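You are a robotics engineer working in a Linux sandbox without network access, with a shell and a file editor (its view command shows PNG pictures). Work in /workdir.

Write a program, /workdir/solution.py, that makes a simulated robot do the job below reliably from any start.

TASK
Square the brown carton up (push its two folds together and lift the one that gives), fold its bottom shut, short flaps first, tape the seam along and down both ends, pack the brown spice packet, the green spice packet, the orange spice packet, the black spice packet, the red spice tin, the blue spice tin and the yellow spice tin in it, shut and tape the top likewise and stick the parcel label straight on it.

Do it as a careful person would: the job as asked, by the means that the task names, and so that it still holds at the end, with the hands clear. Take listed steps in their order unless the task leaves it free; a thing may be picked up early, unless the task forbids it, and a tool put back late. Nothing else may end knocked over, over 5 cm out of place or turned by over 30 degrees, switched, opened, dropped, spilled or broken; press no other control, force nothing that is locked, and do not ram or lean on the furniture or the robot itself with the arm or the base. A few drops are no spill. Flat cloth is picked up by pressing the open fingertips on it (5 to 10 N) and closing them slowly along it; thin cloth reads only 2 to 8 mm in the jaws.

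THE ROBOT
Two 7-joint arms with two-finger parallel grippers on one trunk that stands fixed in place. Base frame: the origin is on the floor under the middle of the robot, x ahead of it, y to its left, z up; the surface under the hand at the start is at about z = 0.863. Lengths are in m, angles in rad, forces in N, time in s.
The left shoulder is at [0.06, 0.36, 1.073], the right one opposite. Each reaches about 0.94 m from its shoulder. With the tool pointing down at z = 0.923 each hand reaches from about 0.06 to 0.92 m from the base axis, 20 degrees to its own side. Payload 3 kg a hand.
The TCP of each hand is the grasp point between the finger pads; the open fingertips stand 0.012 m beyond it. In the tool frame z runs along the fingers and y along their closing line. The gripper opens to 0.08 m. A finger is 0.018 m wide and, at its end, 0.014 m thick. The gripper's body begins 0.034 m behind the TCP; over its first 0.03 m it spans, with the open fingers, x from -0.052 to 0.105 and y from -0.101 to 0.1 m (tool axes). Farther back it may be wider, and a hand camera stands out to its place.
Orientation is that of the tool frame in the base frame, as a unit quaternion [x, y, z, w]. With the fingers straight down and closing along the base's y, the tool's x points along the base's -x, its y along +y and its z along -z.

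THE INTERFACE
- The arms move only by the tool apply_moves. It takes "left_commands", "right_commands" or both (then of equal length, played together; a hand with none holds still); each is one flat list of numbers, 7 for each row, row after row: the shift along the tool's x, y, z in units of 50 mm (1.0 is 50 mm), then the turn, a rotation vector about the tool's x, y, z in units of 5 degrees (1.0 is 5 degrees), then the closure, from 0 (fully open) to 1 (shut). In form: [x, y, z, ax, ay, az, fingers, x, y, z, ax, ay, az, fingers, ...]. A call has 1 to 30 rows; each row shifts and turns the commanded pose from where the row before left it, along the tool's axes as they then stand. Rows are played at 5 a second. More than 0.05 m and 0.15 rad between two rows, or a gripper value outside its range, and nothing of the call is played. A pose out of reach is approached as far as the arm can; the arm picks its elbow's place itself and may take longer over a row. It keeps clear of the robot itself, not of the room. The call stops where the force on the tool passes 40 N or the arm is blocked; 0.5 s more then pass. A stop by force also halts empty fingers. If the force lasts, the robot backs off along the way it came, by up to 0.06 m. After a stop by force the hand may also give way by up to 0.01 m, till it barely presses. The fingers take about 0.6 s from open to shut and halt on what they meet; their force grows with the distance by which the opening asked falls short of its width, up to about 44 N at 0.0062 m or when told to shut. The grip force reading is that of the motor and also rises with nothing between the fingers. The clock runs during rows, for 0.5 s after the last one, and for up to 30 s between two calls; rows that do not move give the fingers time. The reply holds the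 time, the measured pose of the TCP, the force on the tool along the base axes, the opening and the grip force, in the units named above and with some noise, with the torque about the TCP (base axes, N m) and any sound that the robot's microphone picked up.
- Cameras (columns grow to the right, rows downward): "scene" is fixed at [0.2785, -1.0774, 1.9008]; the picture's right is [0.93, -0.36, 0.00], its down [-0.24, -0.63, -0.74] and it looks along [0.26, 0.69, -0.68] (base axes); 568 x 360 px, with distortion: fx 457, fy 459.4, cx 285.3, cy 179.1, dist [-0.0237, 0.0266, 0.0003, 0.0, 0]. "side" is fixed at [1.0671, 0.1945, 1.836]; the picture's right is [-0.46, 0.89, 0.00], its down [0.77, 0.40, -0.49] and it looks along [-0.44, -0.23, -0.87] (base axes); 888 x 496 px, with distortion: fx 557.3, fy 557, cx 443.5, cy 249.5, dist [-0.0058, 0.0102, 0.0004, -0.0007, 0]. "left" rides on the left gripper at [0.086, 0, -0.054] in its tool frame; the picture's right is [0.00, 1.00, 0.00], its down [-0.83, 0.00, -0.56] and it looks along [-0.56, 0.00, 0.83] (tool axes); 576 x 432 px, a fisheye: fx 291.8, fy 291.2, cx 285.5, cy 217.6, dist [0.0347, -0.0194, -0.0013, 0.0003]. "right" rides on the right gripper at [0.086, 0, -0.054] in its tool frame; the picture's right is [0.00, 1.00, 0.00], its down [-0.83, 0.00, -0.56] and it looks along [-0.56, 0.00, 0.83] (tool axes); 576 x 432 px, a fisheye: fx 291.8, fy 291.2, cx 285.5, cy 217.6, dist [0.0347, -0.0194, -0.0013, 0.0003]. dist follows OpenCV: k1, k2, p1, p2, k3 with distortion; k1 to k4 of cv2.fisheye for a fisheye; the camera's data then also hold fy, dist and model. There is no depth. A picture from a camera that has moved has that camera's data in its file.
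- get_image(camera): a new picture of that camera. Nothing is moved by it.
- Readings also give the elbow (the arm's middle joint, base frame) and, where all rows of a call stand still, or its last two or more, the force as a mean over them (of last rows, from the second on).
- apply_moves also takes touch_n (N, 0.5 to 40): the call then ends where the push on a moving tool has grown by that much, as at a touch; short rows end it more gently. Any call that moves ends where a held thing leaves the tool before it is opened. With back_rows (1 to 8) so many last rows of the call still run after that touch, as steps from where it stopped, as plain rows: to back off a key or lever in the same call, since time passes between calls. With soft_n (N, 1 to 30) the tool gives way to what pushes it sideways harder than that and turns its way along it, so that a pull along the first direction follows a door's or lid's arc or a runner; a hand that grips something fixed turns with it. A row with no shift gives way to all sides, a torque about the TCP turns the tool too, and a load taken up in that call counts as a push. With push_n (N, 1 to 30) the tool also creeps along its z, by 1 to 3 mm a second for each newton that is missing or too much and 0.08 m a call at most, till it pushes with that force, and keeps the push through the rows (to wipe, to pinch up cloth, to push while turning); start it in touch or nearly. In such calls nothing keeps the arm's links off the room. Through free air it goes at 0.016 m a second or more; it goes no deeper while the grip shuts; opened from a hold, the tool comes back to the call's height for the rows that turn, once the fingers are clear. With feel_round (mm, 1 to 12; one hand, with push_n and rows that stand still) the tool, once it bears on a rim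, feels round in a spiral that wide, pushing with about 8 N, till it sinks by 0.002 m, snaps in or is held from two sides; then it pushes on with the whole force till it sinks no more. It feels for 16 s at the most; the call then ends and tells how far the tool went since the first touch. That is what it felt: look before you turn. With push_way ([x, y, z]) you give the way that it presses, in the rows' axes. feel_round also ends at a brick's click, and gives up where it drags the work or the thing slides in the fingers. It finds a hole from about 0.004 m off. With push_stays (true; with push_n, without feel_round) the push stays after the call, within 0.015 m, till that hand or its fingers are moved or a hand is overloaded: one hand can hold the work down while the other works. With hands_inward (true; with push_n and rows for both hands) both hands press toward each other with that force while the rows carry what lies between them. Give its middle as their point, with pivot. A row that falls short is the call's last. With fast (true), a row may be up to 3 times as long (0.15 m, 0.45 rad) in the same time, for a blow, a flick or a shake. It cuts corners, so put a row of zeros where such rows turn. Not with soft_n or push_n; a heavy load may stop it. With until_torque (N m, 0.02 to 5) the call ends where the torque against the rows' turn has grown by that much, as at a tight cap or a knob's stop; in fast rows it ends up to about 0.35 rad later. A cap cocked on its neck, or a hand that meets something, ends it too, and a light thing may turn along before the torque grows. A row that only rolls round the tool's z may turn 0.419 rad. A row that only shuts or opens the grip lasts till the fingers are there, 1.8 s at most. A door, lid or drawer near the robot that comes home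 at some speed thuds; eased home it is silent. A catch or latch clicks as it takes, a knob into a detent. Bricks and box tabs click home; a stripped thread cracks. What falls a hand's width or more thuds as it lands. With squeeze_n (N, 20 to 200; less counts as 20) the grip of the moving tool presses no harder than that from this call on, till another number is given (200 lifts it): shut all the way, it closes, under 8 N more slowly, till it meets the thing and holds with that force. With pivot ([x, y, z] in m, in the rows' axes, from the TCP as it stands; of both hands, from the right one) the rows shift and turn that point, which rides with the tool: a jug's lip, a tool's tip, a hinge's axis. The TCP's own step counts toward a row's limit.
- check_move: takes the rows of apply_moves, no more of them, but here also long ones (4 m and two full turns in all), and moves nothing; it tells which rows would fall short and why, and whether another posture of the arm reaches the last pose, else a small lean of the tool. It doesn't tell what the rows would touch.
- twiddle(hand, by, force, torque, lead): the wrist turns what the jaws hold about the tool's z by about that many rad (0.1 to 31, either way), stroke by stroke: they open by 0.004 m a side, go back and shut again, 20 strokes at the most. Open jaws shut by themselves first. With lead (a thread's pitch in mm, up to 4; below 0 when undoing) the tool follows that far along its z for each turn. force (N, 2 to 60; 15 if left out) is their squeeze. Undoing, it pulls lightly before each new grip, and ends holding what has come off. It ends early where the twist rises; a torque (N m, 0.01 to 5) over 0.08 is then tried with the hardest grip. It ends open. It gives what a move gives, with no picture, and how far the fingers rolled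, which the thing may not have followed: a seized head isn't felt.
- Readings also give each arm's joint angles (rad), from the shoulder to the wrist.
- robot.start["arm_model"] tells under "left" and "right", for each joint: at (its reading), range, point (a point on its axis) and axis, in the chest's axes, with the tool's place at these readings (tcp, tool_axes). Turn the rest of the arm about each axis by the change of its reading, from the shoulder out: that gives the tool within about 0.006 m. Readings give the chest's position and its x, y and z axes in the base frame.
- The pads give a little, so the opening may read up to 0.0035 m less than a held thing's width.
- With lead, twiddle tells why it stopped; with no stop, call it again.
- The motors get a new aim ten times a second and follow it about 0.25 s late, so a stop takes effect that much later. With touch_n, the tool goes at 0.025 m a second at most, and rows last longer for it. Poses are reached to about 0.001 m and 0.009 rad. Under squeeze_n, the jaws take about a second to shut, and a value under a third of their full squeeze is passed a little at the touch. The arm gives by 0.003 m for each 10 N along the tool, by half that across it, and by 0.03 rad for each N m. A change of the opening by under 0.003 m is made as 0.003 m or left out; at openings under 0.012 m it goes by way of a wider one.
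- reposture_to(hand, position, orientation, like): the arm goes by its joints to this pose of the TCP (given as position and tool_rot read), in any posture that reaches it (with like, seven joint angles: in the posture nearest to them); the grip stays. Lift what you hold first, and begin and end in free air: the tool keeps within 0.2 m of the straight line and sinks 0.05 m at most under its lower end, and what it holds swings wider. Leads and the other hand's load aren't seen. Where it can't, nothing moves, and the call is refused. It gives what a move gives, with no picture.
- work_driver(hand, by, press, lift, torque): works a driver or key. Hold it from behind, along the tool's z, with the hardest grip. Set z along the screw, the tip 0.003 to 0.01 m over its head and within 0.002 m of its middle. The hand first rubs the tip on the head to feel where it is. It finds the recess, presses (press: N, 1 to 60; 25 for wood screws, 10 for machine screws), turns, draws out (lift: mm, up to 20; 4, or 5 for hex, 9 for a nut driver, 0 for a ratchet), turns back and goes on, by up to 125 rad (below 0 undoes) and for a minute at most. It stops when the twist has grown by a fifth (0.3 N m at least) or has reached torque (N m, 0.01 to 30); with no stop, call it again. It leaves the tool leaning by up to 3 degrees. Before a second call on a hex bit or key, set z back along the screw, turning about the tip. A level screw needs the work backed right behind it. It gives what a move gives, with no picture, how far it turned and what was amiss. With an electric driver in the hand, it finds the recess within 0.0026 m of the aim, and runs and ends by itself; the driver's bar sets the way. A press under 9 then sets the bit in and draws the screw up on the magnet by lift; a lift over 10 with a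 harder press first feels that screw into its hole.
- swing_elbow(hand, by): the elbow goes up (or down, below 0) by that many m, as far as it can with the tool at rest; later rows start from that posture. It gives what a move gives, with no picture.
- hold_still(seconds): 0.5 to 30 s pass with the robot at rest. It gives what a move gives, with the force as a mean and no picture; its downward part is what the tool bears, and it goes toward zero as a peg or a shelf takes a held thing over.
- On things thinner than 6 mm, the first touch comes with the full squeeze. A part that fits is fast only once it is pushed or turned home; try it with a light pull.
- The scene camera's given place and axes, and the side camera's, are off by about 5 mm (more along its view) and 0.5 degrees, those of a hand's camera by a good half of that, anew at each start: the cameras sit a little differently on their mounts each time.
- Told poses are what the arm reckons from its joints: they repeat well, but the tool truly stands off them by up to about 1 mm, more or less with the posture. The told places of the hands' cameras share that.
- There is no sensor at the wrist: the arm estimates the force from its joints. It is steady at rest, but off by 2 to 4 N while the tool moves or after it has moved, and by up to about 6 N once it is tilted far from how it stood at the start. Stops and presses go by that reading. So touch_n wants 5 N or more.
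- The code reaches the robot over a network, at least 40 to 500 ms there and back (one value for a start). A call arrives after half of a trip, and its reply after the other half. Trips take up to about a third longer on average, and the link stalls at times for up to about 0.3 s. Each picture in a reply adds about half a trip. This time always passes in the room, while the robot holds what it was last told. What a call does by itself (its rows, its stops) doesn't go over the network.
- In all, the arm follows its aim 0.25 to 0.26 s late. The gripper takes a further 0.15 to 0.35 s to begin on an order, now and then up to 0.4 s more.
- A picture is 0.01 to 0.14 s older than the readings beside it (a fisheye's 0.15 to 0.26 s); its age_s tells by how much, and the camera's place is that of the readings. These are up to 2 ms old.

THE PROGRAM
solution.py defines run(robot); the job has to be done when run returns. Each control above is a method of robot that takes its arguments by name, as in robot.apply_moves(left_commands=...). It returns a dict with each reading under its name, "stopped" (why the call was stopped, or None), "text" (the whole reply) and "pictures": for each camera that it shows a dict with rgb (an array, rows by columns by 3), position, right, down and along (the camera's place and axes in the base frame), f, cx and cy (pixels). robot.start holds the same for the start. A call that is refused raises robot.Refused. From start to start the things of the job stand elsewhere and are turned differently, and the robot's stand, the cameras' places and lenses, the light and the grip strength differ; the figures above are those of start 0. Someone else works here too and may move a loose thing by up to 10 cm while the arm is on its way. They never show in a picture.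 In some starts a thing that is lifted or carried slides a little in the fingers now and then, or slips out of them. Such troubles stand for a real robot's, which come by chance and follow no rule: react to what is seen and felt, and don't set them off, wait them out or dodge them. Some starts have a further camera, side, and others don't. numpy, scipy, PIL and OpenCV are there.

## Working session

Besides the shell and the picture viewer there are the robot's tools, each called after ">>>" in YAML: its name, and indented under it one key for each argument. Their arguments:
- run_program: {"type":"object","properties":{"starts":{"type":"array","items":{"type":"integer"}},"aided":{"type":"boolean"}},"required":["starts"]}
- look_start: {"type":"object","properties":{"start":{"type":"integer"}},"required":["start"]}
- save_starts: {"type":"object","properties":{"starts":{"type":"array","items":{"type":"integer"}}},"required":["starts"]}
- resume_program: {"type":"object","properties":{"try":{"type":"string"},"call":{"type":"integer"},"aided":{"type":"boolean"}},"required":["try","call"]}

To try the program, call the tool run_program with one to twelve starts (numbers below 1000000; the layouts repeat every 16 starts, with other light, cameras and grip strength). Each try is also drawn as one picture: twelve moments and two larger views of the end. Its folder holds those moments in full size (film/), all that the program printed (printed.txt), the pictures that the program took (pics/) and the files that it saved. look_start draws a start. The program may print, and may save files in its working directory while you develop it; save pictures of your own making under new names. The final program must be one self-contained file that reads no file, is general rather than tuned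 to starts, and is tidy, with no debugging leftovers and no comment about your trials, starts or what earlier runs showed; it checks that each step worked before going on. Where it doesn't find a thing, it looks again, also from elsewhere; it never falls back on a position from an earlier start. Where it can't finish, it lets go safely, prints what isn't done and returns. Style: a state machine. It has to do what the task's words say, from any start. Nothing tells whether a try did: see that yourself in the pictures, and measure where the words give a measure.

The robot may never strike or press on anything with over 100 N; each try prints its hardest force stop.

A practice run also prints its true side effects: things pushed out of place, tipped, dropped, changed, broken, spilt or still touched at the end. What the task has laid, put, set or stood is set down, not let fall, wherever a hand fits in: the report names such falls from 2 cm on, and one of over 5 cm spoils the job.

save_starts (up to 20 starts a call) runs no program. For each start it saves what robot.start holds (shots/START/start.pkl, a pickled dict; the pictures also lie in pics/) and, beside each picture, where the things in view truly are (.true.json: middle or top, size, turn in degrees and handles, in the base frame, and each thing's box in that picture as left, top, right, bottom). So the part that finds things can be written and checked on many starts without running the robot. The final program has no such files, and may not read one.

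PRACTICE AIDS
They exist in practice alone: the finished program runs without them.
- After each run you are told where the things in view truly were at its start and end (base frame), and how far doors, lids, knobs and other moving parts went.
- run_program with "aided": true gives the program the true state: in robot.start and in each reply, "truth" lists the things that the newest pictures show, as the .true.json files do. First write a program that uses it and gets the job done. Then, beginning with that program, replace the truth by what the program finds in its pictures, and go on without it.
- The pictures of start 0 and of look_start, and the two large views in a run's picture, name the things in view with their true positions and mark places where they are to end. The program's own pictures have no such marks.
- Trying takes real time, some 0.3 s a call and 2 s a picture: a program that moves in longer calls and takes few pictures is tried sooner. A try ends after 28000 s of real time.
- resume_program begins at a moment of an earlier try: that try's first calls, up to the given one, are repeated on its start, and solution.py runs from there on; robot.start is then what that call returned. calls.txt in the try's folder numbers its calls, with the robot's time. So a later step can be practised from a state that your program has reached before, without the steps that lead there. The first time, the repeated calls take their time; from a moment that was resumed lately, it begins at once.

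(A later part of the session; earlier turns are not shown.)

```bash
cd /workdir && cat dev/c_room.py
```

```text
# ---------------------------------------------------------------- room to move

# The bulk of a thing: upright boxes with rounded corners, as (x0, x1, y0, y1, top, radius) in its own axes.
BULK = {
    **{name: [(-0.035, 0.035, -0.022, 0.022, 0.038, 0)] for name in ITEMS[:4]},
    **{name: [(-0.024, 0.024, -0.024, 0.024, 0.039, 0.024)] for name in TINS},
    "gun": [(-0.067, 0.09, -0.012, 0.012, 0.044, 0), (0.0785, 0.1845, -0.026, 0.08, 0.055, 0.053), (0.16, 0.25, -0.046, 0.004, 0.056, 0.012)],
    "feeder": [(-0.028, 0.08, -0.059, 0.059, 0.076, 0), (-0.057, 0.057, -0.038, 0.038, 0.076, 0)],
    "leaflet": [(h / 2 - 0.02, 0.19, -0.21, 0.21, h, 0) for h in np.linspace(0.038, 0.266, 7)],
    "flat": [(-0.206, 0.206, -0.1355, 0.1355, 0.01, 0)],
    "open": [(-0.127, 0.127, -0.092, 0.092, 0.192, 0)],
}


def distance(points, bulk, pose):
    """From each point to a thing of that bulk and pose; below zero inside it. Poses may be given as arrays."""
    c, s = np.cos(np.radians(pose[2])), np.sin(np.radians(pose[2]))
    dx, dy = points[..., 0] - pose[0], points[..., 1] - pose[1]
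    x, y, least = c * dx + s * dy, c * dy - s * dx, np.inf
    for x0, x1, y0, y1, top, radius in bulk:
        u, v = abs(x - (x0 + x1) / 2) - (x1 - x0) / 2 + radius, abs(y - (y0 + y1) / 2) - (y1 - y0) / 2 + radius
        beside = np.hypot(np.maximum(u, 0), np.maximum(v, 0)) + np.minimum(np.maximum(u, v), 0) - radius
        least = np.minimum(least, np.maximum(beside, points[..., 2] - TABLE - top))
    return least


def lattice(x0, x1, y0, y1, z0, z1, step=0.018):
    sides = [np.linspace(a, b, math.ceil((b - a) / step) + 1) for a, b in ((x0, x1), (y0, y1), (z0, z1))]
    return np.array(list(itertools.product(*sides)))


@functools.cache
def outline(name):
    points = np.vstack([lattice(*part[:4], 0, 0, 0.006) for part in BULK[name]])
    return points[abs(distance(points, BULK[name], (0, 0, 0))) < 0.003]


def rim(name, pose):
    """Points round the foot of a thing."""
    return placed(outline(name), pose)


PALM = np.vstack([lattice(-0.013, 0.013, -0.1, 0.1, -0.034, -0.034), lattice(-0.021, 0.021, -0.1, 0.1, -0.105, -0.06),
                  lattice(-0.052, -0.052, -0.016, 0.016, -0.085, -0.041), lattice(0.075, 0.105, -0.015, 0.015, -0.085, -0.047),
                  *(drum(0, 0, 0.047, z, z - 0.025) for z in (-0.105, -0.155))])


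def hand_points(hand, p, R, opening):
    """Points on a hand and on the wrist's housing, which stands out toward the shoulder."""
    fingers = [(x, k * (opening / 2 + y), z) for x in (-0.009, 0.009) for k in (-1, 1) for y, z in ((0, 0.012), (0.014, 0.012), (0.019, -0.012), (0.026, -0.03))]
    back = R.T @ (SHOULDER[hand] - p)
    housing = placed(lattice(0.05, 0.13, -0.13, 0.13, -0.16, -0.16, 0.03), (0, 0, heading(back))) - TABLE * Z
    return p + np.vstack([fingers, PALM, housing]) @ R.T


def in_reach(hand, p, R):
    wrist = p - 0.21 * R[:, 2] - SHOULDER[hand]
    along = wrist @ R[:, 2]
    turned = split(hand, p, R)[6] - easy_yaw(hand, p)
    return math.hypot(np.linalg.norm(wrist - along * R[:, 2]) - 0.088, along) < 0.708 and abs(turned) < 153


def reachable(hand, p, R):
    """This position, drawn toward the shoulder as far as it takes to reach it."""
    way = unit((SHOULDER[hand] - p) * [1, 1, 0])
    return next((p + back * way for back in np.arange(0, 0.3, 0.01) if in_reach(hand, p + back * way, R)), p)


# Where the arms do each part of the work with ease, as the carton's pose.
STAND_AT, SHUT_AT, PACK_AT = (0.5, 0.0, 90.0), (0.538, 0.02, 176.0), (0.52, -0.05, 143.0)
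TURNING = [(-0.158, 0.158, -0.158, 0.158, 1, 0.158)]
SQUARING = [(-0.212, 0.212, -0.142, 0.142, 1, 0), (-0.24, 0.24, -0.046, 0.046, 1, 0)]
FIXED = ("gun", "feeder", "leaflet")
GRASP_HEIGHT, LANE_OFFSET = 0.026, 0.012
GUN_GRIP, GUN_TOOL, ROLLER = np.array([0.067, 0.0, 0.025]), down(0, 13), np.array([0.2355, -0.032, 0.029])


class Room:
    """Where things stand on the table, and where that leaves space to work."""

    def __init__(self):
        self.at, self.edges = {}, (0.25, 0.5)

    def items(self):
        return [name for name in ITEMS if name in self.at]

    def region(self, name):
        """The cells of the table in which a thing can be."""
        (near, left), x, y = self.edges, AREA[..., 0], AREA[..., 1]
        if name not in ITEMS:
            return (x > (0.6 if name == "leaflet" else near + 0.06)) & (y < (-0.2 if name == "feeder" else left))
        free = [distance(AREA, BULK[other], self.at[other]) > 0.01 for other in (*FIXED, "open") if other in self.at]
        return np.all([x > near + 0.04, y < left - 0.015, y > -0.3, *free], axis=0)

    def clearance(self, points, **changes):
        """How near some points come to any thing; `changes` gives other poses for things, or None to leave them out."""
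        return min(distance(points, BULK[name], pose).min() for name, pose in {**self.at, **changes}.items() if pose is not None)

    def space_for(self, p, R, opening, **changes):
        """The left hand's clearance as it comes along its fingers to this pose; below zero where it can't get there."""
        if not (in_reach("left", p, R) and in_reach("left", p - 0.08 * R[:, 2], R)):
            return -1.0
        points = np.vstack([hand_points("left", p - back * R[:, 2], R, opening) for back in (0, 0.03)])
        return min(self.clearance(points, **changes), 2 * (points[:, 2].min() - TABLE))

    def grasp(self, name, pose, for_packing, **changes):
        """The left hand's best pose and opening for taking an item, or None."""
        tin, best = name in TINS, (-np.inf, None)
        if for_packing:
            ways = itertools.product(range(0, 360, 15 if tin else 180), (0,), (0,), (0 if tin else LANE_OFFSET,))
        else:
            ways = itertools.product(range(0, 360, 15) if tin else (0, 25, 90, 155, 180, 205, 270, 335),
                                     (0, 10, -10, 20, -20, 30, -30, 40, -40), (0, 10, -10), (0,) if tin else (0, 0.02, -0.02))
        for twist, pitch, roll, offset in ways:
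            R, askew = down(pose[2] + twist, pitch) @ turn(X, roll), 0 if tin else abs(wrap(twist, 0, 180))
            opening = 0.066 if tin else 0.08 if askew else 0.062
            p = placed((0, 0, GRASP_HEIGHT), pose) - offset * turn(Z, pose[2] + twist) @ X
            effort = abs(pitch) / 3000 + abs(roll) / 1000 + abs(offset) / 4 + (0.012 if askew else 0)
            effort += abs(wrap(pose[2] + twist - easy_yaw("left", p))) / 50000
            if 0.016 - effort > best[0] and not (askew and offset):
                space = self.space_for(p, R, opening, **{name: None, **changes})
                if space > 0.004 and min(space, 0.016) - effort > best[0]:
                    best = min(space, 0.016) - effort, (p, R, opening)
        return best[1]

    def first_to_shift(self, name):
        """The item itself, unless a neighbour is all that keeps the hand from it."""
        others = [other for other in self.items() if other != name]
        if self.grasp(name, self.at[name], False):
            return name
        grasp = self.grasp(name, self.at[name], False, **dict.fromkeys(others))
        if grasp is None:
            return name
        return min(others, key=lambda other: distance(hand_points("left", *grasp), BULK[other], self.at[other]).min())

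    def dragging(self, name):
        """For an item that can't be grasped: a pose with the shut fingertips on its top, and a shift after which it can be."""
        pose, tips, best = self.at[name], block(-0.009, 0.009, -0.014, 0.014, 0.012, 0.012), (0.004, None)
        for yaw, pitch, roll in itertools.product(range(0, 360, 20), range(-60, 61, 20), range(-40, 41, 20)):
            R = down(yaw, pitch) @ turn(X, roll)
            corners = tips @ R.T
            p = placed((0, 0, 0.039), pose) - corners[corners[:, 2] < corners[:, 2].min() + 0.001].mean(0)
            best = max(best, (min(self.space_for(p, R, 0, **{name: None}), 0.02) - abs(roll) / 1e4 - abs(pitch) / 2e4, (p, R)), key=lambda b: b[0])
        for length, way in itertools.product((0.09, 0.05), heading([0.55, 0.3] - pose[:2]) + np.array([0, 25, -25, 50, -50, 75, -75])):
            steps = np.linspace(0.3, 1, 4)[:, None] * length * (turn(Z, way) @ X)
            if best[1] and all(self.clearance(rim(name, pose + step), **{name: None}) > 0.003 and self.space_for(best[1][0] + step, best[1][1], 0, **{name: None}) > 0.002
                               for step in steps) and self.grasp(name, pose + steps[-1], False):
                return *best[1], steps[-1]
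        return None

    @staticmethod
    def leeway(points, path):
        """How far some points keep from the flat carton on this path, and from the work that follows."""
        turning = min(distance(points, TURNING, at).min() for at in (STAND_AT, SHUT_AT, PACK_AT))
        if path is None:
            return turning
        return min(turning, distance(points, SQUARING, path[-1]).min(), distance(points[:, None], BULK["flat"], path.T).min() - 0.008)

    def parking(self, name, grasp, path):
        """A pose out of the way at which an item so grasped can be set down and later taken up, and the hand's pose for it."""
        (near, left), old, spots = self.edges, self.at[name], []
        for x, y, yaw in itertools.product(np.arange(near + 0.08, 0.73, 0.02), np.arange(left - 0.05, 0.1, -0.02), (0,) if name in TINS else (0, 45, 90, 135)):
            points = rim(name, (x, y, yaw))
            space = min(self.clearance(points, **{name: None, "flat": None}), self.leeway(points, path) + 0.02)
            if space > 0.015 and self.leeway(points, path) > 0.008 and math.dist((x, y), old[:2]) > 0.04:
                spots.append((min(space, 0.045) - 0.02 * math.dist((x, y), old[:2]), (x, y, yaw)))
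        for _, (x, y, yaw) in sorted(spots, reverse=True):
            if self.grasp(name, (x, y, yaw), True, open=self.at.get("open", PACK_AT), flat=None):
                for twist in sorted(wrap(yaw - old[2] + np.arange(0, 360, 30 if name in TINS else 180)), key=abs):
                    p, R = turn(Z, twist) @ (grasp[0] - [*old[:2], 0]) + [x, y, 0], turn(Z, twist) @ grasp[1]
                    if self.space_for(p, R, grasp[2], **{name: None}) > 0.008:
                        return np.array([x, y, yaw]), p, R
        return None

    def gun_stand(self):
        """The pose nearest to the tape gun's at which the right hand has room to take it."""
        def fits(pose):
            hands = [hand_points("right", placed(GUN_GRIP + ahead * X, pose), turn(Z, pose[2]) @ GUN_TOOL, 0.05) for ahead in (-0.015, 0.005)]
            return self.clearance(np.vstack(hands), gun=None, open=None) > 0.004

        here = self.at["gun"]
        if fits(here):
            return here
        shifts = sorted(itertools.product(np.arange(-0.1, 0.05, 0.01), np.arange(-0.1, 0.1, 0.01), (0,)), key=np.linalg.norm)
        return next((here + shift for shift in np.array(shifts) if all(fits(here + shift + 0.008 * k * Y) for k in (-1, 1))
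                     and self.clearance(rim("gun", here + shift), gun=None) > 0.01 and self.leeway(rim("gun", here + shift), None) > 0.01), here)

    def squaring_room(self, pose):
        """The least space between the fixed things and the carton or the right hand while it is squared there."""
        e = turn(Z, pose[2]) @ X
        hands = [hand_points("right", placed((x, 0, 0.015), pose), turn(np.cross(Z, e), -6) @ tool(-Z, e), 0.05) for x in (0.205, 0.226)]
        return min(distance(np.vstack([*hands, rim("flat", pose)]), BULK[name], self.at[name]).min() for name in FIXED)

    def ready(self, pose):
        """Whether the flat carton can be squared where it lies."""
        return 0.575 < pose[0] < 0.64 and -0.12 < pose[1] < 0.1 and -109 < pose[2] < -78 and self.squaring_room(pose) > 0.006

    def slide_path(self):
        """The flat carton's way to a pose at which it can be squared, clear of the fixed things and of most items."""
        start, t = self.at["flat"], np.linspace(0, 1, 15)[:, None]
        if self.ready(start):
            return start[None]
        fixed = np.vstack([rim(name, self.at[name]) for name in FIXED])[::2, None]
        rims = [rim(name, self.at[name])[::2] for name in self.items()]
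        wanted = np.minimum(distance(fixed, BULK["flat"], start).min() - 0.002 + 0.08 * t[:, 0], 0.018)
        best = (np.inf, None)
        for goal in itertools.product((0.59, 0.61, 0.625), np.arange(-0.1, 0.09, 0.02), (-103, -94, -85)):
            if self.squaring_room(goal) > 0.016:
                lost = [self.leeway(r, np.array([goal])) < 0.008 for r in rims]
                for bow in itertools.product((0, -0.03, 0.03, -0.06), (0, 0.03, -0.03, 0.06), (0,)):
                    path = start + (goal - start) * np.hstack([t, t, t * t * (3 - 2 * t)]) + np.sin(np.pi * t) ** 0.7 * bow
                    cost = 3 * np.linalg.norm(np.diff(path * [1, 1, 0.002], axis=0), axis=1).sum() + abs(goal[1])
                    if cost + sum(lost) < best[0] and (distance(fixed, BULK["flat"], path.T).min(0) >= wanted).all():
                        cost += sum(gone or self.leeway(r, path) < 0.008 for r, gone in zip(rims, lost))
                        best = min(best, (cost, path), key=lambda b: b[0])
        return best[1]
```

```bash
cd /workdir && sed -n 1,360p dev/d_job.py
```

```text
# ---------------------------------------------------------------- poses of the hands at the carton

# The height of the upper long creases: bottom up on the open top flaps, and upright on the shut bottom.
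CREASE = {"bottom": 0.187, "top": 0.103}


class Box:
    """The standing carton. Its seam runs along d, toward the left hand's end; s points to the left hand's side."""

    def __init__(self, pose, height):
        self.pose, self.height = np.array(pose, float), height
        self.d = turn(Z, pose[2]) @ X
        self.s = np.cross(self.d, Z)

    def at(self, along, across, up):
        """A point measured from the middle of the opening."""
        return placed((along, -across, self.height + up), self.pose)

    def pinch(self, k, up):
        """Fingers astride the upper edge of a short flap."""
        return self.at(k * HALF_L, 0, FLAP - 0.004 + up), tool(-Z, k * self.s)

    def short_flap(self, k, inside, up):
        """Open hand at one end, with its inner fingertip that far inside the wall and over the crease."""
        tilt = 0 if k > 0 else np.interp(up, [0.05, 0.1], [0, 14])
        R = tool(-Z * cosd(tilt) + k * self.d * sind(tilt), k * self.s)
        inward = R[:, 1] * np.sign(R[:, 1] @ (-k * self.d))
        return self.at(k * (HALF_L - inside), 0, up - 0.0035) - 0.047 * inward - 0.012 * R[:, 2], R, 0.08

    def long_flap(self, k, inside, up, along=0.0):
        """Open hand at one side, with both fingertips that far inside the wall and over the crease."""
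        R = tool(-Z * cosd(30) - k * self.s * sind(30), k * self.s)
        return self.at(along, k * (HALF_W - inside), up) - R @ [-0.009, 0, 0.012], R, 0.08

    def astride(self, up, opening):
        """One fingertip on each long flap, near the left hand's end of the seam."""
        R = tool(-Z * cosd(20) - self.d * sind(20), self.d)
        return self.at(0.075, 0, up) - R @ [0.009, 0, 0.012], R, opening

    def roller(self, along, up, lean):
        """The hand that has the gun's roller there on the seam's line, with the handle leading by `lean`."""
        ex, ey = -Z * cosd(lean) - self.d * sind(lean), -self.d * cosd(lean) + Z * sind(lean)
        G = np.column_stack([ex, ey, np.cross(ex, ey)])
        return self.at(along, 0, up) + G @ (GUN_GRIP - ROLLER), G @ GUN_TOOL

    def ends(self):
        """Places from which each hand's camera sees one end wall and the top."""
        return {h: (self.at(0.225 * k, 0.2 * k, 0.15), self.pose[2] + 35 + 90 * k, 45) for h, k in SIDE.items()}

    def tape_seen(self, near, far):
        """Every 2 cm up one end, along the seam and down the other: by how much the colour is stronger there than beside it."""
        def gain(view, along, up):
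            across = np.array([[self.at(along, s, up) for s in row] for row in ((-0.012, -0.004, 0.004, 0.012), (-0.05, -0.04, 0.04, 0.05))])
            on, beside = view.sample(view.saturation, across).mean(1)
            return np.nan_to_num(on - beside)
        return ([gain(far, -0.1235, up) for up in (-0.03, -0.012)] + [gain(near, 0.1235, up) for up in (-0.012, -0.03)]
                + [max(gain(view, along, 0.003) for view in (far, near)) for along in np.linspace(-0.11, 0.11, 12)])

    def flank(self, k, gap, height, roll, tilt):
        """Open fingertips against a long wall, at that height over the table."""
        R = tool(-k * self.s, turn(self.s, roll) @ -Z) @ turn(Y, tilt)
        return self.at(0, k * (0.089 + gap + 0.009 * abs(sind(tilt))), height - self.height) - 0.012 * R[:, 2], R, 0.08

    def inside(self, lane, along, height, tilt=0.0):
        """The hand within the carton, in one of the two lanes that its camera leaves it."""
        return self.at(along, lane * 0.027, height - self.height), tool(-Z * cosd(tilt) + self.d * sind(tilt), -lane * self.s)


def camera_pose(eye, yaw, pitch):
    """The hand's pose for a camera at `eye` whose clear view is centred that far from straight down."""
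    R = down(yaw, pitch - 20)
    return eye - R @ [0.086, 0, -0.054], R


def pinching(tip, way, pitch):
    """A hand whose fingertips meet there, one over the other, pointing along `way` and down."""
    R = tool(way * cosd(pitch) - Z * sind(pitch), np.cross(way, Z))
    return tip - 0.012 * R[:, 2], R


# ---------------------------------------------------------------- the job

# Places of the cameras, each as (eye, yaw, pitch).
LOOKOUTS = [
    {"left": ((0.40, 0.24, 1.33), 0, 3), "right": ((0.40, -0.28, 1.33), 0, 3)},
    {"left": ((0.62, 0.20, 1.29), 0, 22), "right": ((0.58, -0.40, 1.29), 0, 16)},
    {"left": ((0.55, 0.36, 1.29), -100, 11), "right": ((0.55, -0.42, 1.29), 100, 11)},
    {"left": ((0.72, 0.42, 1.25), -60, 12), "right": ((0.50, -0.58, 1.27), 20, 20)},
]
BESIDE = {"left": ((0.53, 0.31, 1.33), -90, 42), "right": ((0.53, -0.31, 1.33), 90, 42)}
SEEN = 0.14
# For each item in turn: its lane, the end that it goes to, and how far from the middle its inner side is pushed.
SLOTS = {"brown": (1, -1, 0.07), "green": (1, 1, 0.073), "orange": (1, 1, 0.029), "black": (1, 0, 0),
         "red": (-1, -1, 0.066), "blue": (-1, 1, 0.066), "yellow": (-1, 0, 0)}


class Job:
    """Each state does one step, checks it and names the next. A state that meets trouble is begun again."""

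    def __init__(self, robot):
        self.robot, self.arms, self.room = robot, Arms(robot), Room()
        self.mounts, self.views = dict.fromkeys(HANDS, np.zeros(6)), []
        self.path = self.tube = self.box = self.gun_home = self.put_back = None
        self.side, self.packed, self.attempt = "bottom", [], 0

    def run(self, state="survey"):
        visits, troubles = collections.Counter(), collections.Counter()
        while state != "done":
            step = state, self.side, len(self.packed)
            visits[step] += 1
            self.attempt = troubles[step]
            if self.attempt > (8 if state == "clear" else 4) or visits[step] > 25:
                print(f"Not done: the step '{state}' ({self.side}, {len(self.packed)} items packed) and all that follows it.")
                return
            try:
                state = getattr(self, state)()
            except (Trouble, self.robot.Refused) as trouble:
                print(f"{state}: {trouble}")
                troubles[step] += 1
                self.let_go()

    def let_go(self):
        """Sets down what the hands hold, and draws them clear."""
        arms, put_back = self.arms, self.put_back

        def back_off(hand):
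            p, R = arms.aim[hand]
            back = p - 0.04 * R[:, 2]
            arms.move(**{hand: [(None, None, min(arms.opening(hand) + 0.015, 0.08))] * 3 + [(back,)]}, speed=0.06)

        def rise(hand):
            p, R = arms.aim[hand]
            arms.move(**{hand: [(reachable(hand, np.array([*p[:2], max(p[2], TABLE + 0.28)]), R),)]})

        self.put_back, arms.aim = None, {h: arms.pose(h) for h in HANDS}
        for action in [put_back] * bool(put_back) + [functools.partial(step, h) for step in (back_off, rise) for h in HANDS]:
            with contextlib.suppress(Trouble, self.robot.Refused):
                action()

    def both(self, path, **options):
        return self.arms.move(**{h: path(k) for h, k in SIDE.items()}, **options)

    def lower_carton(self):
        self.arms.move(**{h: [(self.arms.aim[h][0] - 0.09 * Z,)] for h in HANDS}, touch_n=5)

    # ------------------------------------------------------------ looking

    def view(self, hand):
        picture = self.robot.get_image(camera=hand)["pictures"][hand]
        return View(picture, hand, self.arms.opening(hand), self.mounts[hand])

    def look(self, places):
        self.arms.travel(**{h: [(*camera_pose(*place), 0.08)] for h, place in places.items()})
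        views = [self.view(h) for h in places]
        for h in places:
            self.arms.raise_elbow(h)
        return views

    def find(self, views, names):
        """Notes where these things are, and returns those that the views don't show."""
        missing = []
        for name in names:
            pose, score = search(views, SHAPES[name], YAWS[name], self.room.region(name))
            if score > SEEN * (1 if name in ITEMS else 1.3):
                self.room.at[name] = pose
            else:
                missing.append(name)
        return missing

    def find_again(self, hand, names):
        views = []
        for places in LOOKOUTS:
            views += self.look({hand: places[hand]})
            if len(views) > 1 and not (names := self.find(views, names)):
                return
        raise Trouble("can't find: " + ", ".join(names))

    def confirm(self, hand, name, within):
        """Measures a thing anew from where the hand is."""
        pose, score = refine([self.view(hand)], SHAPES[name], self.room.at[name])
        if score < 1.7 * SEEN or math.dist(pose[:2], self.room.at[name][:2]) > within:
            raise Trouble(f"not where it was: {name}")
        return pose

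    def find_carton(self, shapes, near, first=BESIDE):
        """The pose of the carton and the key of the shape that fits it best."""
        self.views = views = []
        for places in (first, LOOKOUTS[0]):
            views += self.look(places)
            fits = [(*refine(views, shape, np.array(near, float), 0.03), key) for key, shape in shapes.items()]
            if max(fit[1] for fit in fits) < 2 * SEEN:
                where = np.linalg.norm(AREA[..., :2] - near[:2], axis=-1) < 0.2
                fits += [(*search(views, shape, near[2] + np.arange(-45, 46, 9), where), key) for key, shape in shapes.items()]
            pose, score, key = max(fits, key=lambda fit: fit[1])
            if score > 1.5 * SEEN:
                return pose, key
        raise Trouble("can't find the carton")

    def find_box(self, *angles, first=BESIDE):
        """Measures the standing carton anew, and returns the one of these angles that its long flaps are nearest to."""
        height = CREASE[self.side]
        pose, angle = self.find_carton({angle: standing(height, angle) for angle in angles}, np.array([*self.box.pose, 0]), first)
        self.box, self.room.at["open"] = Box(pose[:3], height), pose[:3]
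        return angle

    def survey(self):
        room, views = self.room, []
        for places in LOOKOUTS:
            views += self.look(places)
            if len(views) < 6:
                continue
            self.mounts = find_mounts(views)
            room.edges = near, left = table_edges(views)
            missing = self.find(views, ("flat", *FIXED, *ITEMS))
            if not missing:
                room.at["flat"] = slotted_end(views, room.at["flat"])
                room.edges = near, min(left, max(room.at[name][1] for name in ITEMS) + 0.1)
                return "clear"
        raise Trouble("can't find: " + ", ".join(missing))

    # ------------------------------------------------------------ handling items

    def above(self, p, R, height):
        return reachable("left", np.array([*p[:2], TABLE + height]), R), R

    def pick(self, name, for_packing):
        """Takes an item up with the left hand, and returns the grasp."""
        arms, room = self.arms, self.room
        p, R, opening = room.grasp(name, room.at[name], for_packing)
        arms.travel(left=[(*self.above(p - 0.1 * R[:, 2], R, 0.25), opening), (p - 0.08 * R[:, 2],)])
        pose = self.confirm("left", name, 0.015)
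        twist = turn(Z, 0 if name in TINS else wrap(pose[2] - room.at[name][2], 0, 180))
        p, R = twist @ (p - [*room.at[name][:2], 0]) + [*pose[:2], 0], twist @ R
        room.at[name] = np.array([*pose[:2], room.at[name][2] + heading(twist @ X)])
        arms.aim["left"] = arms.pose("left")
        arms.move(left=[(p - 0.07 * R[:, 2], R), (p - 0.04 * R[:, 2],)])
        if arms.move(left=[(p,)], touch_n=8):
            raise Trouble(f"the hand met something on its way to the {name} item")
        self.confirm("left", name, 0.007)
        arms.shut("left", newtons=20)
        if arms.opening("left") < 0.03:
            raise Trouble(f"the {name} item is not in the fingers")
        self.put_back = functools.partial(self.set_down, p, R, opening)
        arms.move(left=[(p - 0.08 * R[:, 2],)], speed=0.08)
        return p, R, opening

    def set_down(self, p, R, opening):
        """Carries the held item to that pose of the hand."""
        arms, (start, held) = self.arms, self.arms.aim["left"]
        if arms.opening("left") < 0.03:
            raise Trouble("the item has slipped out")
        height, hover = 0.25 if "open" in self.room.at else 0.105, p - 0.08 * R[:, 2]
        arms.travel(left=[self.above(start, held, height), self.above(hover, held, height), self.above(hover, R, height), (hover,), (p - 0.03 * R[:, 2],)])
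        arms.move(left=[(p + 0.001 * Z,)], touch_n=8)
        self.put_back = None
        arms.move(left=[(None, None, opening)] * 4 + [(hover,), self.above(hover, R, 0.25)])

    def park(self, name, path=None):
        """Sets an item, or the neighbour that keeps the hand from it, out of the way."""
        room = self.room
        name = room.first_to_shift(name)
        grasp = room.grasp(name, room.at[name], False)
        if grasp is None or room.parking(name, grasp, path) is None:
            return self.drag(name)
        grasp = self.pick(name, False)
        pose, p, R = room.parking(name, grasp, path) or (room.at[name], *grasp[:2])
        self.set_down(p, R, grasp[2])
        room.at[name] = pose

    def drag(self, name):
        """Draws an item under the fingertips to where it can be grasped."""
        arms, plan = self.arms, self.room.dragging(name)
        if plan is None:
            raise Trouble(f"there is no room to shift the {name} item")
        p, R, shift = plan
        arms.travel(left=[(*self.above(p - 0.1 * R[:, 2], R, 0.25), 0.0), (p - 0.08 * R[:, 2],), (p - 0.02 * R[:, 2] + 0.008 * Z,)])
        arms.trim("left")
        if arms.move(left=[(p + 0.008 * Z,), (p - 0.008 * Z,)], speed=0.015, touch_n=5):
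            p = arms.aim["left"][0]
            arms.move(left=[(), (), (p + shift,)], speed=0.03, push_n=7, push_way=(R.T @ -Z).tolist())
        arms.move(left=[(arms.aim["left"][0] + 0.02 * Z - 0.04 * R[:, 2],)])
        arms.move(left=[self.above(*arms.aim["left"], 0.25)])
        self.find_again("left", [name])

    # ------------------------------------------------------------ from the flat carton to the standing one

    def clear(self):
        """Shifts one item that is in the way of the work, or that could not be packed from where it lies."""
        room = self.room
        if self.attempt:
            self.find_again("left", ITEMS)
        self.path = room.slide_path()
        if self.path is None:
            raise Trouble("there is no room to square the carton")
        for name in ITEMS:
            alone = {**dict.fromkeys(ITEMS), "flat": None, "open": PACK_AT}
            if room.leeway(rim(name, room.at[name]), self.path) < (0.008 if len(self.path) > 1 else 0) or not room.grasp(name, room.at[name], True, **alone):
                self.park(name, self.path)
                return "clear"
        return "slide" if len(self.path) > 1 else "square"

    def find_flat(self):
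        self.room.at["flat"] = self.find_carton({0: SHAPES["flat"]}, self.room.at["flat"])[0]
        return self.room.at["flat"]

    def slide(self):
        """Draws the flat carton along its path under two fingertips."""
        arms, start = self.arms, self.room.at["flat"]
        if math.dist(self.find_flat()[:2], start[:2]) > 0.008:
            return "clear"
        yaw = wrap(self.path[:, 2].mean() + 90, 70, 180) - self.path[:, 2].mean()
        steps = [(placed((0, 0, 0.0255), pose), down(pose[2] + yaw)) for pose in self.path]
        arms.travel(right=[(steps[0][0] + 0.15 * Z, steps[0][1], 0.08), (steps[0][0] + 0.02 * Z,)])
        if not arms.move(right=[(steps[0][0] - 0.012 * Z,)], touch_n=6):
            raise Trouble("the hand did not meet the flat carton")
        level = (arms.aim["right"][0][2] - steps[0][0][2]) * Z
        arms.move(right=[()] * 3 + [(p + level, R) for p, R in steps[1:]] + [()] * 2, speed=0.06, spin=0.3, push_n=10)
        arms.move(right=[(arms.aim["right"][0] + 0.15 * Z,)])
        self.room.at["flat"] = self.path[-1]
        self.find_flat()
        return "clear"

    def square(self):
        """Pushes the two folds together and lifts the one that gives, then bends the creases so that it stays open."""
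        arms, flat = self.arms, self.find_flat()
        if not self.room.ready(flat):
            return "clear"
        e = turn(Z, flat[2]) @ X
        middle, across = placed((-0.0045, 0, 0), flat), np.cross(Z, e)

        def folds(angle, bite, up=0.0):
            """The hands at the folds for that angle of the walls. Late on, the left fold is lifted to leave its hand room."""
            lift, lean, early = (np.interp(angle, (2, 47, 62, 80, 100, 128), values) for values in
                                 ((0, 0.003, 0.018, 0.05, 0.082, 0.118), (0, 0, 12, 21, 33, 52), (1, 1, 0.5, 0, 0, 0)))
            rock = math.degrees(math.asin(lift / 0.2395))
            left = (0.0375 - 0.2395 * cosd(rock) - 0.012 * cosd(lean) + bite) * e
            left[2] = max(lift + 0.0035 - 0.012 * sind(lean), 0.0135 + min(lift, 0.0015) + 0.009 * sind(lean))
            right = (0.0495 + 0.171 * cosd(angle - rock) - 0.0054 * early - bite) * e
            right[2] = 0.0015 + 0.171 * sind(angle - rock) + 0.008 * early
            return {"left": (middle + left + up * Z, turn(across, -lean) @ tool(-Z, -e), 0.05),
                    "right": (middle + right + up * Z, turn(across, -6 * early) @ tool(-Z, e), 0.05)}

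        arms.travel(**{h: [folds(2, -0.012, up)[h] for up in (0.18, 0.05)] for h in HANDS})
        arms.trim(*HANDS)
        if arms.sweep(folds, [(2, -0.012, 0.05), (2, -0.012, 0)], touch_n=10):
            raise Trouble("a hand met something beside the carton")
        arms.sweep(folds, [(2, -0.012)] + [(2, 0.007)] * 4, speed=0.02)
        squeeze = (arms.force("right") - arms.force("left")) @ e / 2
        if squeeze < 4:
            raise Trouble("the hands are not at the folds")
        bite = 0.007 + (min(25 + 3 * self.attempt, 31) - squeeze) / 2000
        arms.sweep(folds, [(2, 0.007), (2, bite), (2, bite), (5, bite)], speed=0.008)
        arms.sweep(folds, [(5, bite), (9, bite), (14, 0.85 * bite), (21, 0.6 * bite), (28, 0.35 * bite), (47, 0.001)], speed=0.025)
        arms.sweep(folds, [(47, 0.001), (62, 0), (80, 0), (100, 0), (128, 0)], speed=0.04)
        arms.wait(5)
        arms.sweep(folds, [(128, 0), (100, 0), (84, 0)], speed=0.04)
        (left, _), (right, _) = arms.aim["left"], arms.aim["right"]
        arms.move(right=[(right + 0.03 * e + 0.02 * Z,), (right + 0.03 * e + 0.1 * Z,)], left=[(left - 0.015 * e,), (left - 0.05 * e + 0.02 * Z,)], speed=0.05)
```

```bash
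cd /workdir && sed -n 361,720p dev/d_job.py
```

```text
        arms.move(left=[(left - 0.06 * e + 0.22 * Z,)])
        if self.find_tube([*(middle - 0.082 * e)[:2], flat[2]]) < 30:
            raise Trouble("the carton did not open")
        del self.room.at["flat"]
        return "stand"

    def find_tube(self, near):
        """Measures the lying carton anew, and returns the angle of its narrow walls."""
        self.tube, angle = self.find_carton({angle: lying_tube(angle) for angle in (2, *range(35, 100, 7))}, np.array(near))
        return angle

    def stand(self):
        """Takes the lying carton by its two short bottom flaps and stands it on its top."""
        arms, angle = self.arms, self.find_tube(self.tube)
        e = turn(Z, self.tube[2]) @ X
        bottom, middle = np.cross(e, Z), placed((0, 0, 0.089), self.tube)
        R = tool(-bottom - Z, Z)

        def flap(k, angle, back=0.0, up=0.0):
            return middle - k * 0.1215 * e + 0.12 * (e * cosd(angle) + Z * sind(angle)) + (up - 0.0855) * Z + (0.1255 + back) * bottom, R

        def carrying(t, gap):
            Q = turn(Z, t * wrap(STAND_AT[2] - 180 - self.tube[2])) @ turn(e, -90 * t)
            centre = middle + t * (np.array([*STAND_AT[:2], 0]) - middle)
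            centre[2] = TABLE + 0.1355 * sind(90 * t) + 0.089 * cosd(90 * t) + gap
            return {h: (centre + Q @ (flap(k, 90)[0] - middle), Q @ R) for h, k in SIDE.items()}

        arms.travel(**{h: [(flap(k, angle, 0.02, 0.24)[0] - k * 0.05 * e, tool(-Z, -bottom), 0.08), flap(k, angle, 0.04, 0.1), flap(k, angle, 0.035, 0.02)] for h, k in SIDE.items()})
        arms.trim(*HANDS)
        self.both(lambda k: [flap(k, angle), (None, None, 0.02), (*flap(k, 90), 0.008)], speed=0.05)
        arms.shut(*HANDS)
        if min(arms.opening(h) for h in HANDS) < 0.0015:
            raise Trouble("a flap is not in the fingers")
        self.put_back = self.lower_carton
        arms.sweep(carrying, [(0, 0), (0, 0.045), (0.7, 0.045), (1, 0.025)], speed=0.08, spin=0.4)
        arms.sweep(carrying, [(1, 0.025), (1, 0.002)], speed=0.03)
        self.put_back = None
        self.both(lambda k: [(None, None, 0.06)] * 3)
        arms.move(**{h: [(arms.aim[h][0] + [0, 0, 0.045],), (arms.aim[h][0] + [-0.04, 0.03 * k, 0.08], tool(-Z, X))] for h, k in SIDE.items()})
        self.box = Box(STAND_AT, CREASE["bottom"])
        self.find_box(0)
        return "place"

    def place(self):
        """Carries the open carton by its short flaps to where the next work is done."""
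        arms, packing = self.arms, self.side == "top" and len(self.packed) < len(ITEMS)
        goal = PACK_AT if packing else SHUT_AT
        if self.attempt or self.packed:
            self.find_box(0)
        box = self.box
        p, R = box.pinch(1, 0.035)
        arms.travel(left=[(p + 0.04 * box.d, R, 0.07), (p,)], right=[(*box.pinch(-1, 0.035), 0.07), ()])
        arms.trim(*HANDS)
        if self.both(lambda k: [box.pinch(k, -0.015)], touch_n=8):
            raise Trouble("a finger came down on a flap")
        arms.shut(*HANDS)
        ways = [Box(pose, box.height) for pose in np.linspace(box.pose, goal, 8)]
        self.both(lambda k: [way.pinch(k, -0.007) for way in ways] + [ways[-1].pinch(k, -0.0155)], speed=0.08, spin=0.5)
        self.both(lambda k: [(None, None, 0.06)] * 3 + [(*ways[-1].pinch(k, 0.035), 0.08)])
        self.box = ways[-1]
        self.find_box(0)
        if math.dist(self.box.pose[:2], goal[:2]) > 0.01 or abs(self.box.pose[2] - goal[2]) > 3:
            raise Trouble("the carton did not stay where it was put")
        return "pack" if packing else "fold"

    # ------------------------------------------------------------ shutting and taping

    def fold(self):
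        """Folds the short flaps in, then holds them down with one hand while the first long flap goes over them."""
        arms = self.arms
        if self.attempt:
            self.find_box(0, 20, 35, 50)
        box = self.box

        def short(inside, up):
            return {h: box.short_flap(k, inside, up) for h, k in SIDE.items()}

        def between(up):
            return box.at(0, 0.045, up + 0.012), tool(-Z, box.s)

        def pushing(hand, angle):
            """The fingertips begin on the flap's edge, so that they press the carton down rather than over."""
            r, lap = np.interp(angle, [0, 35, 60, 90], [0.082, 0.082, 0.07, 0.052]), np.interp(angle, [35, 60], [0.009, 0])
            off = 0.002 + 0.018 * max(0, sind(angle - 60))
            return box.long_flap(SIDE[hand], r * sind(angle) - off * cosd(angle) + lap * cosd(30), r * cosd(angle) + off * sind(angle) + lap * sind(30))

        def swing(hand):
            arms.move(**{hand: [pushing(hand, 1)]}, speed=0.03)
            arms.sweep(lambda angle: {hand: pushing(hand, angle)}, [1, 35, 60, 93], speed=0.04)

        arms.travel(**{h: [step] for h, step in short(-0.02, 0.1).items()})
        arms.trim(*HANDS)
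        arms.sweep(short, [(-0.02, 0.1), (-0.02, 0.05), (0.024, 0.05), (0.024, -0.014)], speed=0.06)
        arms.wait(4)
        arms.sweep(short, [(0.024, -0.014), (0.024, 0.04), (0.01, 0.11)], speed=0.08)
        arms.move(left=[between(0.11), between(0.05)], right=[box.long_flap(-1, -0.03, 0.12), box.long_flap(-1, 0.006, 0.1)])
        arms.move(left=[between(-0.012)], speed=0.05)
        swing("right")
        arms.move(left=[between(0.1), box.long_flap(1, 0.006, 0.115), box.long_flap(1, 0.006, 0.1)])
        swing("left")
        arms.wait(2)
        self.both(lambda k: [box.long_flap(k, inside, up) for inside, up in ((0.04, 0.035), (-0.02, 0.07), (-0.05, 0.12))], speed=0.08)
        if self.find_box(0, 20, 35, 50) < 30:
            raise Trouble("the flaps did not stay folded")
        return "tape"

    def tape(self):
        room = self.room
        if self.attempt:
            self.find_box(50, 90)
            self.find_again("right", ["gun"])
        stand = room.gun_stand()
        if stand is not room.at["gun"]:
            self.gun_home = room.at["gun"] if self.gun_home is None else self.gun_home
            self.slide_gun(stand)
        self.take_gun()
        self.lay_tape()
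        self.return_gun()
        if self.find_box(50, 90, first=self.box.ends()) < 90 or min(self.box.tape_seen(*self.views[:2])) < 0.1:
            raise Trouble("the tape has gaps")
        return "flip" if self.side == "bottom" else "label"

    def gun_grasp(self, back=0.0):
        pose = self.room.at["gun"]
        return placed(GUN_GRIP - back * X, pose), turn(Z, pose[2]) @ GUN_TOOL

    def over_gun(self):
        p, R = self.gun_grasp(0.015)
        self.arms.travel(right=[(p + 0.3 * Z, R, 0.05), (p + 0.15 * Z,)])
        self.room.at["gun"] = self.confirm("right", "gun", 0.02)

    def slide_gun(self, goal):
        """Shifts the gun by the top of its handle, with the hand's body high enough to pass over the label's feeder."""
        arms = self.arms
        self.over_gun()
        (p, R), (q, Q) = ((placed((0.055, 0, 0.047), pose), down(pose[2])) for pose in (self.room.at["gun"], goal))
        arms.move(right=[(p + 0.04 * Z, R)])
        arms.trim("right")
        if arms.move(right=[(p,)], touch_n=8):
            raise Trouble("the hand met something on its way to the tape gun")
        arms.shut("right")
        if arms.opening("right") < 0.015:
            raise Trouble("the tape gun is not in the fingers")
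        arms.move(right=[(q, Q)], speed=0.03, spin=0.3)
        arms.move(right=[(None, None, 0.05)] * 3 + [(q + 0.12 * Z,)])
        self.room.at["gun"] = goal

    def take_gun(self):
        """Grips the handle with one finger up against the roll, which braces the gun in the jaws."""
        arms = self.arms
        self.over_gun()
        p, R = self.gun_grasp(0.015)
        arms.move(right=[(p + 0.06 * Z, R)])
        arms.trim("right")
        self.confirm("right", "gun", 0.008)
        if arms.move(right=[(p,)], touch_n=8):
            raise Trouble("the hand met something on its way to the tape gun")
        p, R = self.gun_grasp(-0.005)
        arms.move(right=[(None, None, 0.028)] * 3 + [(p,), (), ()], speed=0.02)
        arms.shut("right")
        if not 0.018 < arms.opening("right") < 0.025:
            raise Trouble("the tape gun is not in the fingers")
        self.put_back = self.return_gun
        arms.move(right=[(p + 0.03 * Z,), (p + 0.25 * Z,)], speed=0.1)

    def lay_tape(self):
        """Up one end, along the seam and down the other end, while the left hand holds the flaps."""
        arms, box = self.arms, self.box

        def roll(keys, **options):
            arms.sweep(lambda along, up, lean: {"right": box.roller(along, up, lean)}, keys, **options)

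        arms.travel(right=[([0.52, -0.3, 1.2],), ([0.55, -0.2, 1.25], box.roller(0, 0, 90)[1])], left=[(), box.astride(0.1, 0.075)])
        arms.move(left=[box.astride(*key) for key in ((0.05, 0.075), (0.035, 0.055), (0.02, 0.04), (-0.002, 0.04))], speed=0.05)
        arms.press("left", -Z, 14)
        arms.travel(right=[box.roller(-0.2, 0.15, 45)])
        roll([(-0.2, 0.15, 45), (-0.16, 0.06, -5), (-0.15, -0.06, -5)])
        arms.trim("right")
        arms.heard, firm = "", np.interp(arms.last["right_grip_force"], [22, 34], [0, 0.006])
        for n, wall in enumerate(-0.12 - firm + np.array([0, 0.004, 0.008])):
            dabs = [(along, up, -5) for up in np.linspace(-0.058, -0.006, 6) for along in (-0.128, wall, wall)]
            roll([(-0.15, 0.005, -5)] * (n > 0) + [(-0.15, -0.06, -5), *dabs, (-0.127, 0.008, -5)], speed=0.05)
            if "rip" in arms.heard:
                break
        up = 0.018
        roll([(-0.127, 0.008, -5), (-0.127, up, 0)] + [(-0.113, up, 22)] * 4)
        free, push = arms.force("right")[2], 0
        while push < 6.5:
            up -= min(8 - push, 6) * 0.00022
            if up < 0.003:
                raise Trouble("the roller does not bear on the carton")
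            roll([(-0.113, up, 22)] * 3)
            push = arms.force("right")[2] - free
        roll([(-0.113, up, 22), (-0.045, up, 22)], speed=0.05)
        arms.move(left=[box.astride(0.03, 0.04), *(box.long_flap(1, 0.04, *key) for key in ((0.045, 0.07), (0.03, 0.03), (0.014, 0.03)))], speed=0.1)
        arms.raise_elbow("left")
        arms.press("left", -Z, 18)
        roll([(-0.045, up, 22), (-0.045, up - 0.002, 40), (-0.045, up - 0.006, 56)])
        roll([(-0.045, up - 0.006, 56), (0.112, up - 0.006, 56)], speed=0.05)
        roll([(0.112, up - 0.006, 56), (0.122, up - 0.002, 56), (0.13, 0.014, 56), (0.142, 0.01, 56), (0.143, -0.008, 56)], speed=0.04)
        wall = 0.127 + firm / 4
        roll([(0.143, -0.008, 56), (wall, -0.006, 56), (wall, -0.006, 56), (wall, -0.06, 56)], speed=0.04)
        roll([(wall, -0.06, 56), (0.15, -0.06, 56), (0.16, 0.06, 56)], speed=0.1)
        arms.move(left=[box.long_flap(1, 0.04, 0.04, 0.03), box.long_flap(1, -0.08, 0.12, 0.03)])
        arms.travel(right=[box.roller(0.15, 0.1, 70), ([0.45, -0.2, 1.25], box.roller(0, 0, 90)[1])])

    def return_gun(self):
        arms, (p, R) = self.arms, self.gun_grasp()
        if arms.opening("right") < 0.015:
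            raise Trouble("the tape gun has slipped out")
        start = arms.aim["right"][0]
        arms.travel(right=[([*start[:2], max(start[2], 1.2)],), ([0.5, -0.33, 1.2], R), (p + 0.15 * Z,), (p + 0.06 * Z,)])
        arms.trim("right")
        arms.move(right=[(p + 0.001 * Z,)], touch_n=12)
        self.put_back = None
        arms.move(right=[(None, None, 0.04)] * 3 + [self.gun_grasp(0.012), (p + 0.1 * Z,), (p + 0.3 * Z,)])

    def flip(self):
        """Turns the carton over between the two hands."""
        if self.attempt:
            self.find_box(90)
        arms, box = self.arms, self.box

        def holding(gap, height, roll, tilt):
            return {h: box.flank(k, gap, height, roll, tilt) for h, k in SIDE.items()}

        arms.travel(**{h: [step] for h, step in holding(0.07, 0.27, 0, 90).items()})
        arms.sweep(holding, [(0.07, 0.27, 0, 90), (0.05, 0.16, 0, 35), (0.015, 0.108, 0, 35)])
        arms.trim(*HANDS)
        arms.sweep(holding, [(0.015, 0.108, 0, 35), (-0.004, 0.108, 0, 35)], speed=0.03)
        if (arms.force("left") - arms.force("right")) @ box.s < 8:
            raise Trouble("the hands do not bear on the carton")
        self.put_back = self.lower_carton
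        arms.sweep(holding, [(-0.004, 0.108, 0, 35), (-0.004, 0.19, 0, 0)], speed=0.06, spin=0.4)
        arms.sweep(holding, [(-0.004, 0.19, 0, 0), (-0.004, 0.19, 180, 0)], spin=0.5)
        arms.sweep(holding, [(-0.004, 0.19, 180, 0), (-0.004, 0.11, 180, -20), (-0.004, 0.09, 180, -20)], speed=0.06, spin=0.4)
        arms.sweep(holding, [(-0.004, 0.09, 180, -20), (-0.004, 0.08, 180, -20)], speed=0.02)
        self.put_back, self.side = None, "top"
        arms.sweep(holding, [(-0.004, 0.08, 180, -20), (0.04, 0.085, 180, -20), (0.07, 0.2, 180, -30), (0.09, 0.28, 160, -70)], speed=0.1)
        self.find_box(0)
        return "place"

    # ------------------------------------------------------------ packing

    def pack(self):
        """Sets the next item into the middle of its lane and pushes it to its end."""
        arms, room, name = self.arms, self.room, ITEMS[len(self.packed)]
        if self.attempt:
            self.find_box(0)
        if self.attempt or not self.packed:
            self.find_again("left", ITEMS[len(self.packed):])
        if not room.grasp(name, room.at[name], True):
            self.park(name)
            return "pack"
        p, R, _ = self.pick(name, True)
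        pose, score = refine([self.view("right")], standing(CREASE["top"], 0), self.box.pose)
        if score < 1.5 * SEEN:
            raise Trouble("the carton is not where it was")
        self.box, room.at["open"] = Box(pose, CREASE["top"]), pose
        box, (lane, end, inner) = self.box, SLOTS[name]
        entry = 0 if end else -0.016 * (lane > 0)
        arms.travel(left=[self.above(p, R, 0.25), box.inside(lane, entry, 0.25)])
        arms.trim("left")
        arms.move(left=[box.inside(lane, entry, 0.17)])
        if arms.move(left=[box.inside(lane, entry, 0.041)], touch_n=8):
            raise Trouble("the hand met something in the carton")
        along, tilt = {1: (0.028, 15), 0: (entry, 0), -1: (-0.016, 0)}[end]
        arms.move(left=[box.inside(lane, along, 0.041, tilt)], speed=0.04, spin=0.3)
        self.put_back = None
        arms.move(left=[(None, None, arms.opening("left") + 0.011)] * 4 + [box.inside(lane, along - 0.03 * sind(tilt), 0.07, tilt)], speed=0.05)
        self.packed.append(name)
        del room.at[name]
        if end:
            behind, tilt = {1: (-0.016, 0), -1: (0.028, 15)}[end]
            arms.move(left=[(None, None, 0.0)] * 2 + [box.inside(lane, behind, 0.07, tilt)], speed=0.06, spin=0.4)
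            if not arms.move(left=[box.inside(lane, behind, 0.043, tilt)], touch_n=8):
                along = min(0.016, inner - 0.014)
                spread = np.linspace(0, 2 * (inner - 0.014 - along), 8)
                arms.move(left=[box.inside(lane, end * along, 0.041), *((None, None, gap) for gap in spread), (), ()], speed=0.04, spin=0.3)
        arms.move(left=[(*box.inside(lane, 0, 0.08), 0.04), box.inside(lane, 0, 0.25)], speed=0.1)
        return "pack" if len(self.packed) < len(ITEMS) else "place"

    # ------------------------------------------------------------ the label

    def label(self):
        """Peels the label off by its overhanging end, and lays it lengthwise on the top, far end first."""
        arms, room = self.arms, self.room
        if self.attempt:
            self.find_box(90)
            self.find_again("right", ["feeder"])
        p, R = camera_pose(placed((-0.18, 0, 0.33), room.at["feeder"]), room.at["feeder"][2], 32)
        arms.travel(left=[camera_pose(*BESIDE["left"])], right=[(reachable("right", p, R), R, 0.08)])
        box, feeder = self.box, self.confirm("right", "feeder", 0.02)
        way = turn(Z, feeder[2]) @ X

        def peeling(ahead, up, pitch, opening):
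            return *pinching(placed((ahead - 0.044, 0, 0.075 + up), feeder), way, pitch), opening

        arms.travel(right=[peeling(-0.02, 0.2, 55, 0.04), peeling(-0.02, 0.04, 55, 0.04)])
        arms.trim("right")
        arms.move(right=[peeling(-0.02, 0, 52, 0.04), peeling(0, 0, 49, 0.04), (), ()], speed=0.04, spin=0.3)
        arms.move(right=[peeling(0, up, 49, opening) for up, opening in ((0, 0.02), (0.005, 0.008), (0.012, 0), *[(0.019, 0)] * 5)], squeeze_n=200)
        with contextlib.suppress(Slipped):  # The label is too thin for the jaws to tell.
            arms.move(right=[peeling(0, 0.12, 49, 0)], speed=0.04)
        arms.move(right=[peeling(0, 0.2, 49, 0)], speed=0.04)
        view = self.view("right")
        if np.nanmean(view.sample(view.likeness("dark"), placed(lattice(0, 0.05, -0.03, 0.03, 0.075, 0.075, 0.01), feeder)[None])) < 0.5:
            raise Trouble("the label has stayed on its feeder")
        far, way = box.at(-0.052, -0.04, 0.002), -box.d

        def laying(back, up, pitch):
            return {"right": pinching(far - back * way + up * Z, way, pitch)}

        arms.travel(right=[laying(0.059, 0.15, 45)["right"]], speed=0.15)
        arms.trim("right")
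        arms.sweep(laying, [(0.059, 0.15, 45), (0.059, 0.083, 45), (0.078, 0.06, 45), (0.087, 0.042, 45), (0.0915, 0.028, 48), (0.092, 0.024, 50)], speed=0.03)
        arms.move(right=[(None, None, 0.014)] * 4)
        arms.sweep(laying, [(0.092, 0.024, 50), (0.12, 0.03, 50), (0.13, 0.08, 60)], speed=0.03)
        self.find_label()
        return "smooth"

    def find_label(self):
        self.find_box(90)
        pose, score = refine(self.views, SHAPES["label"], np.array([*self.box.at(0.005, -0.04, 0)[:2], self.box.pose[2]]), 0.02)
        if score < 2 * SEEN:
            raise Trouble("the label is not on the carton")
        return pose

    def smooth(self):
        """Presses the label down from end to end, and sees that it lies straight."""
        arms, box = self.arms, self.box
        arms.travel(right=[(box.at(-0.04, -0.04, 0.1), tool(-Z, box.d), 0.03)])
        for along in (-0.04, -0.01, 0.02, 0.05):
            arms.move(right=[(arms.aim["right"][0] + 0.012 * Z,), (box.at(along, -0.04, 0.028),)])
            if not arms.move(right=[(box.at(along, -0.04, 0.002),)], speed=0.012, touch_n=9):
                raise Trouble("the hand did not meet the carton")
        arms.move(right=[(arms.aim["right"][0] + 0.15 * Z,)])
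        if abs(self.find_label()[2] - self.box.pose[2]) > 8:
            print("Not done: the label is not straight.")
        return "tidy"

    def tidy(self):
        """Slides the tape gun back to its own place, if it had to be shifted."""
        if self.attempt:
            self.find_again("right", ["gun"])
        if self.gun_home is not None and math.dist(self.gun_home[:2], self.room.at["gun"][:2]) > 0.025:
            self.slide_gun(self.gun_home)
            self.look(LOOKOUTS[0])
        return "done"


def run(robot):
    Job(robot).run()
```

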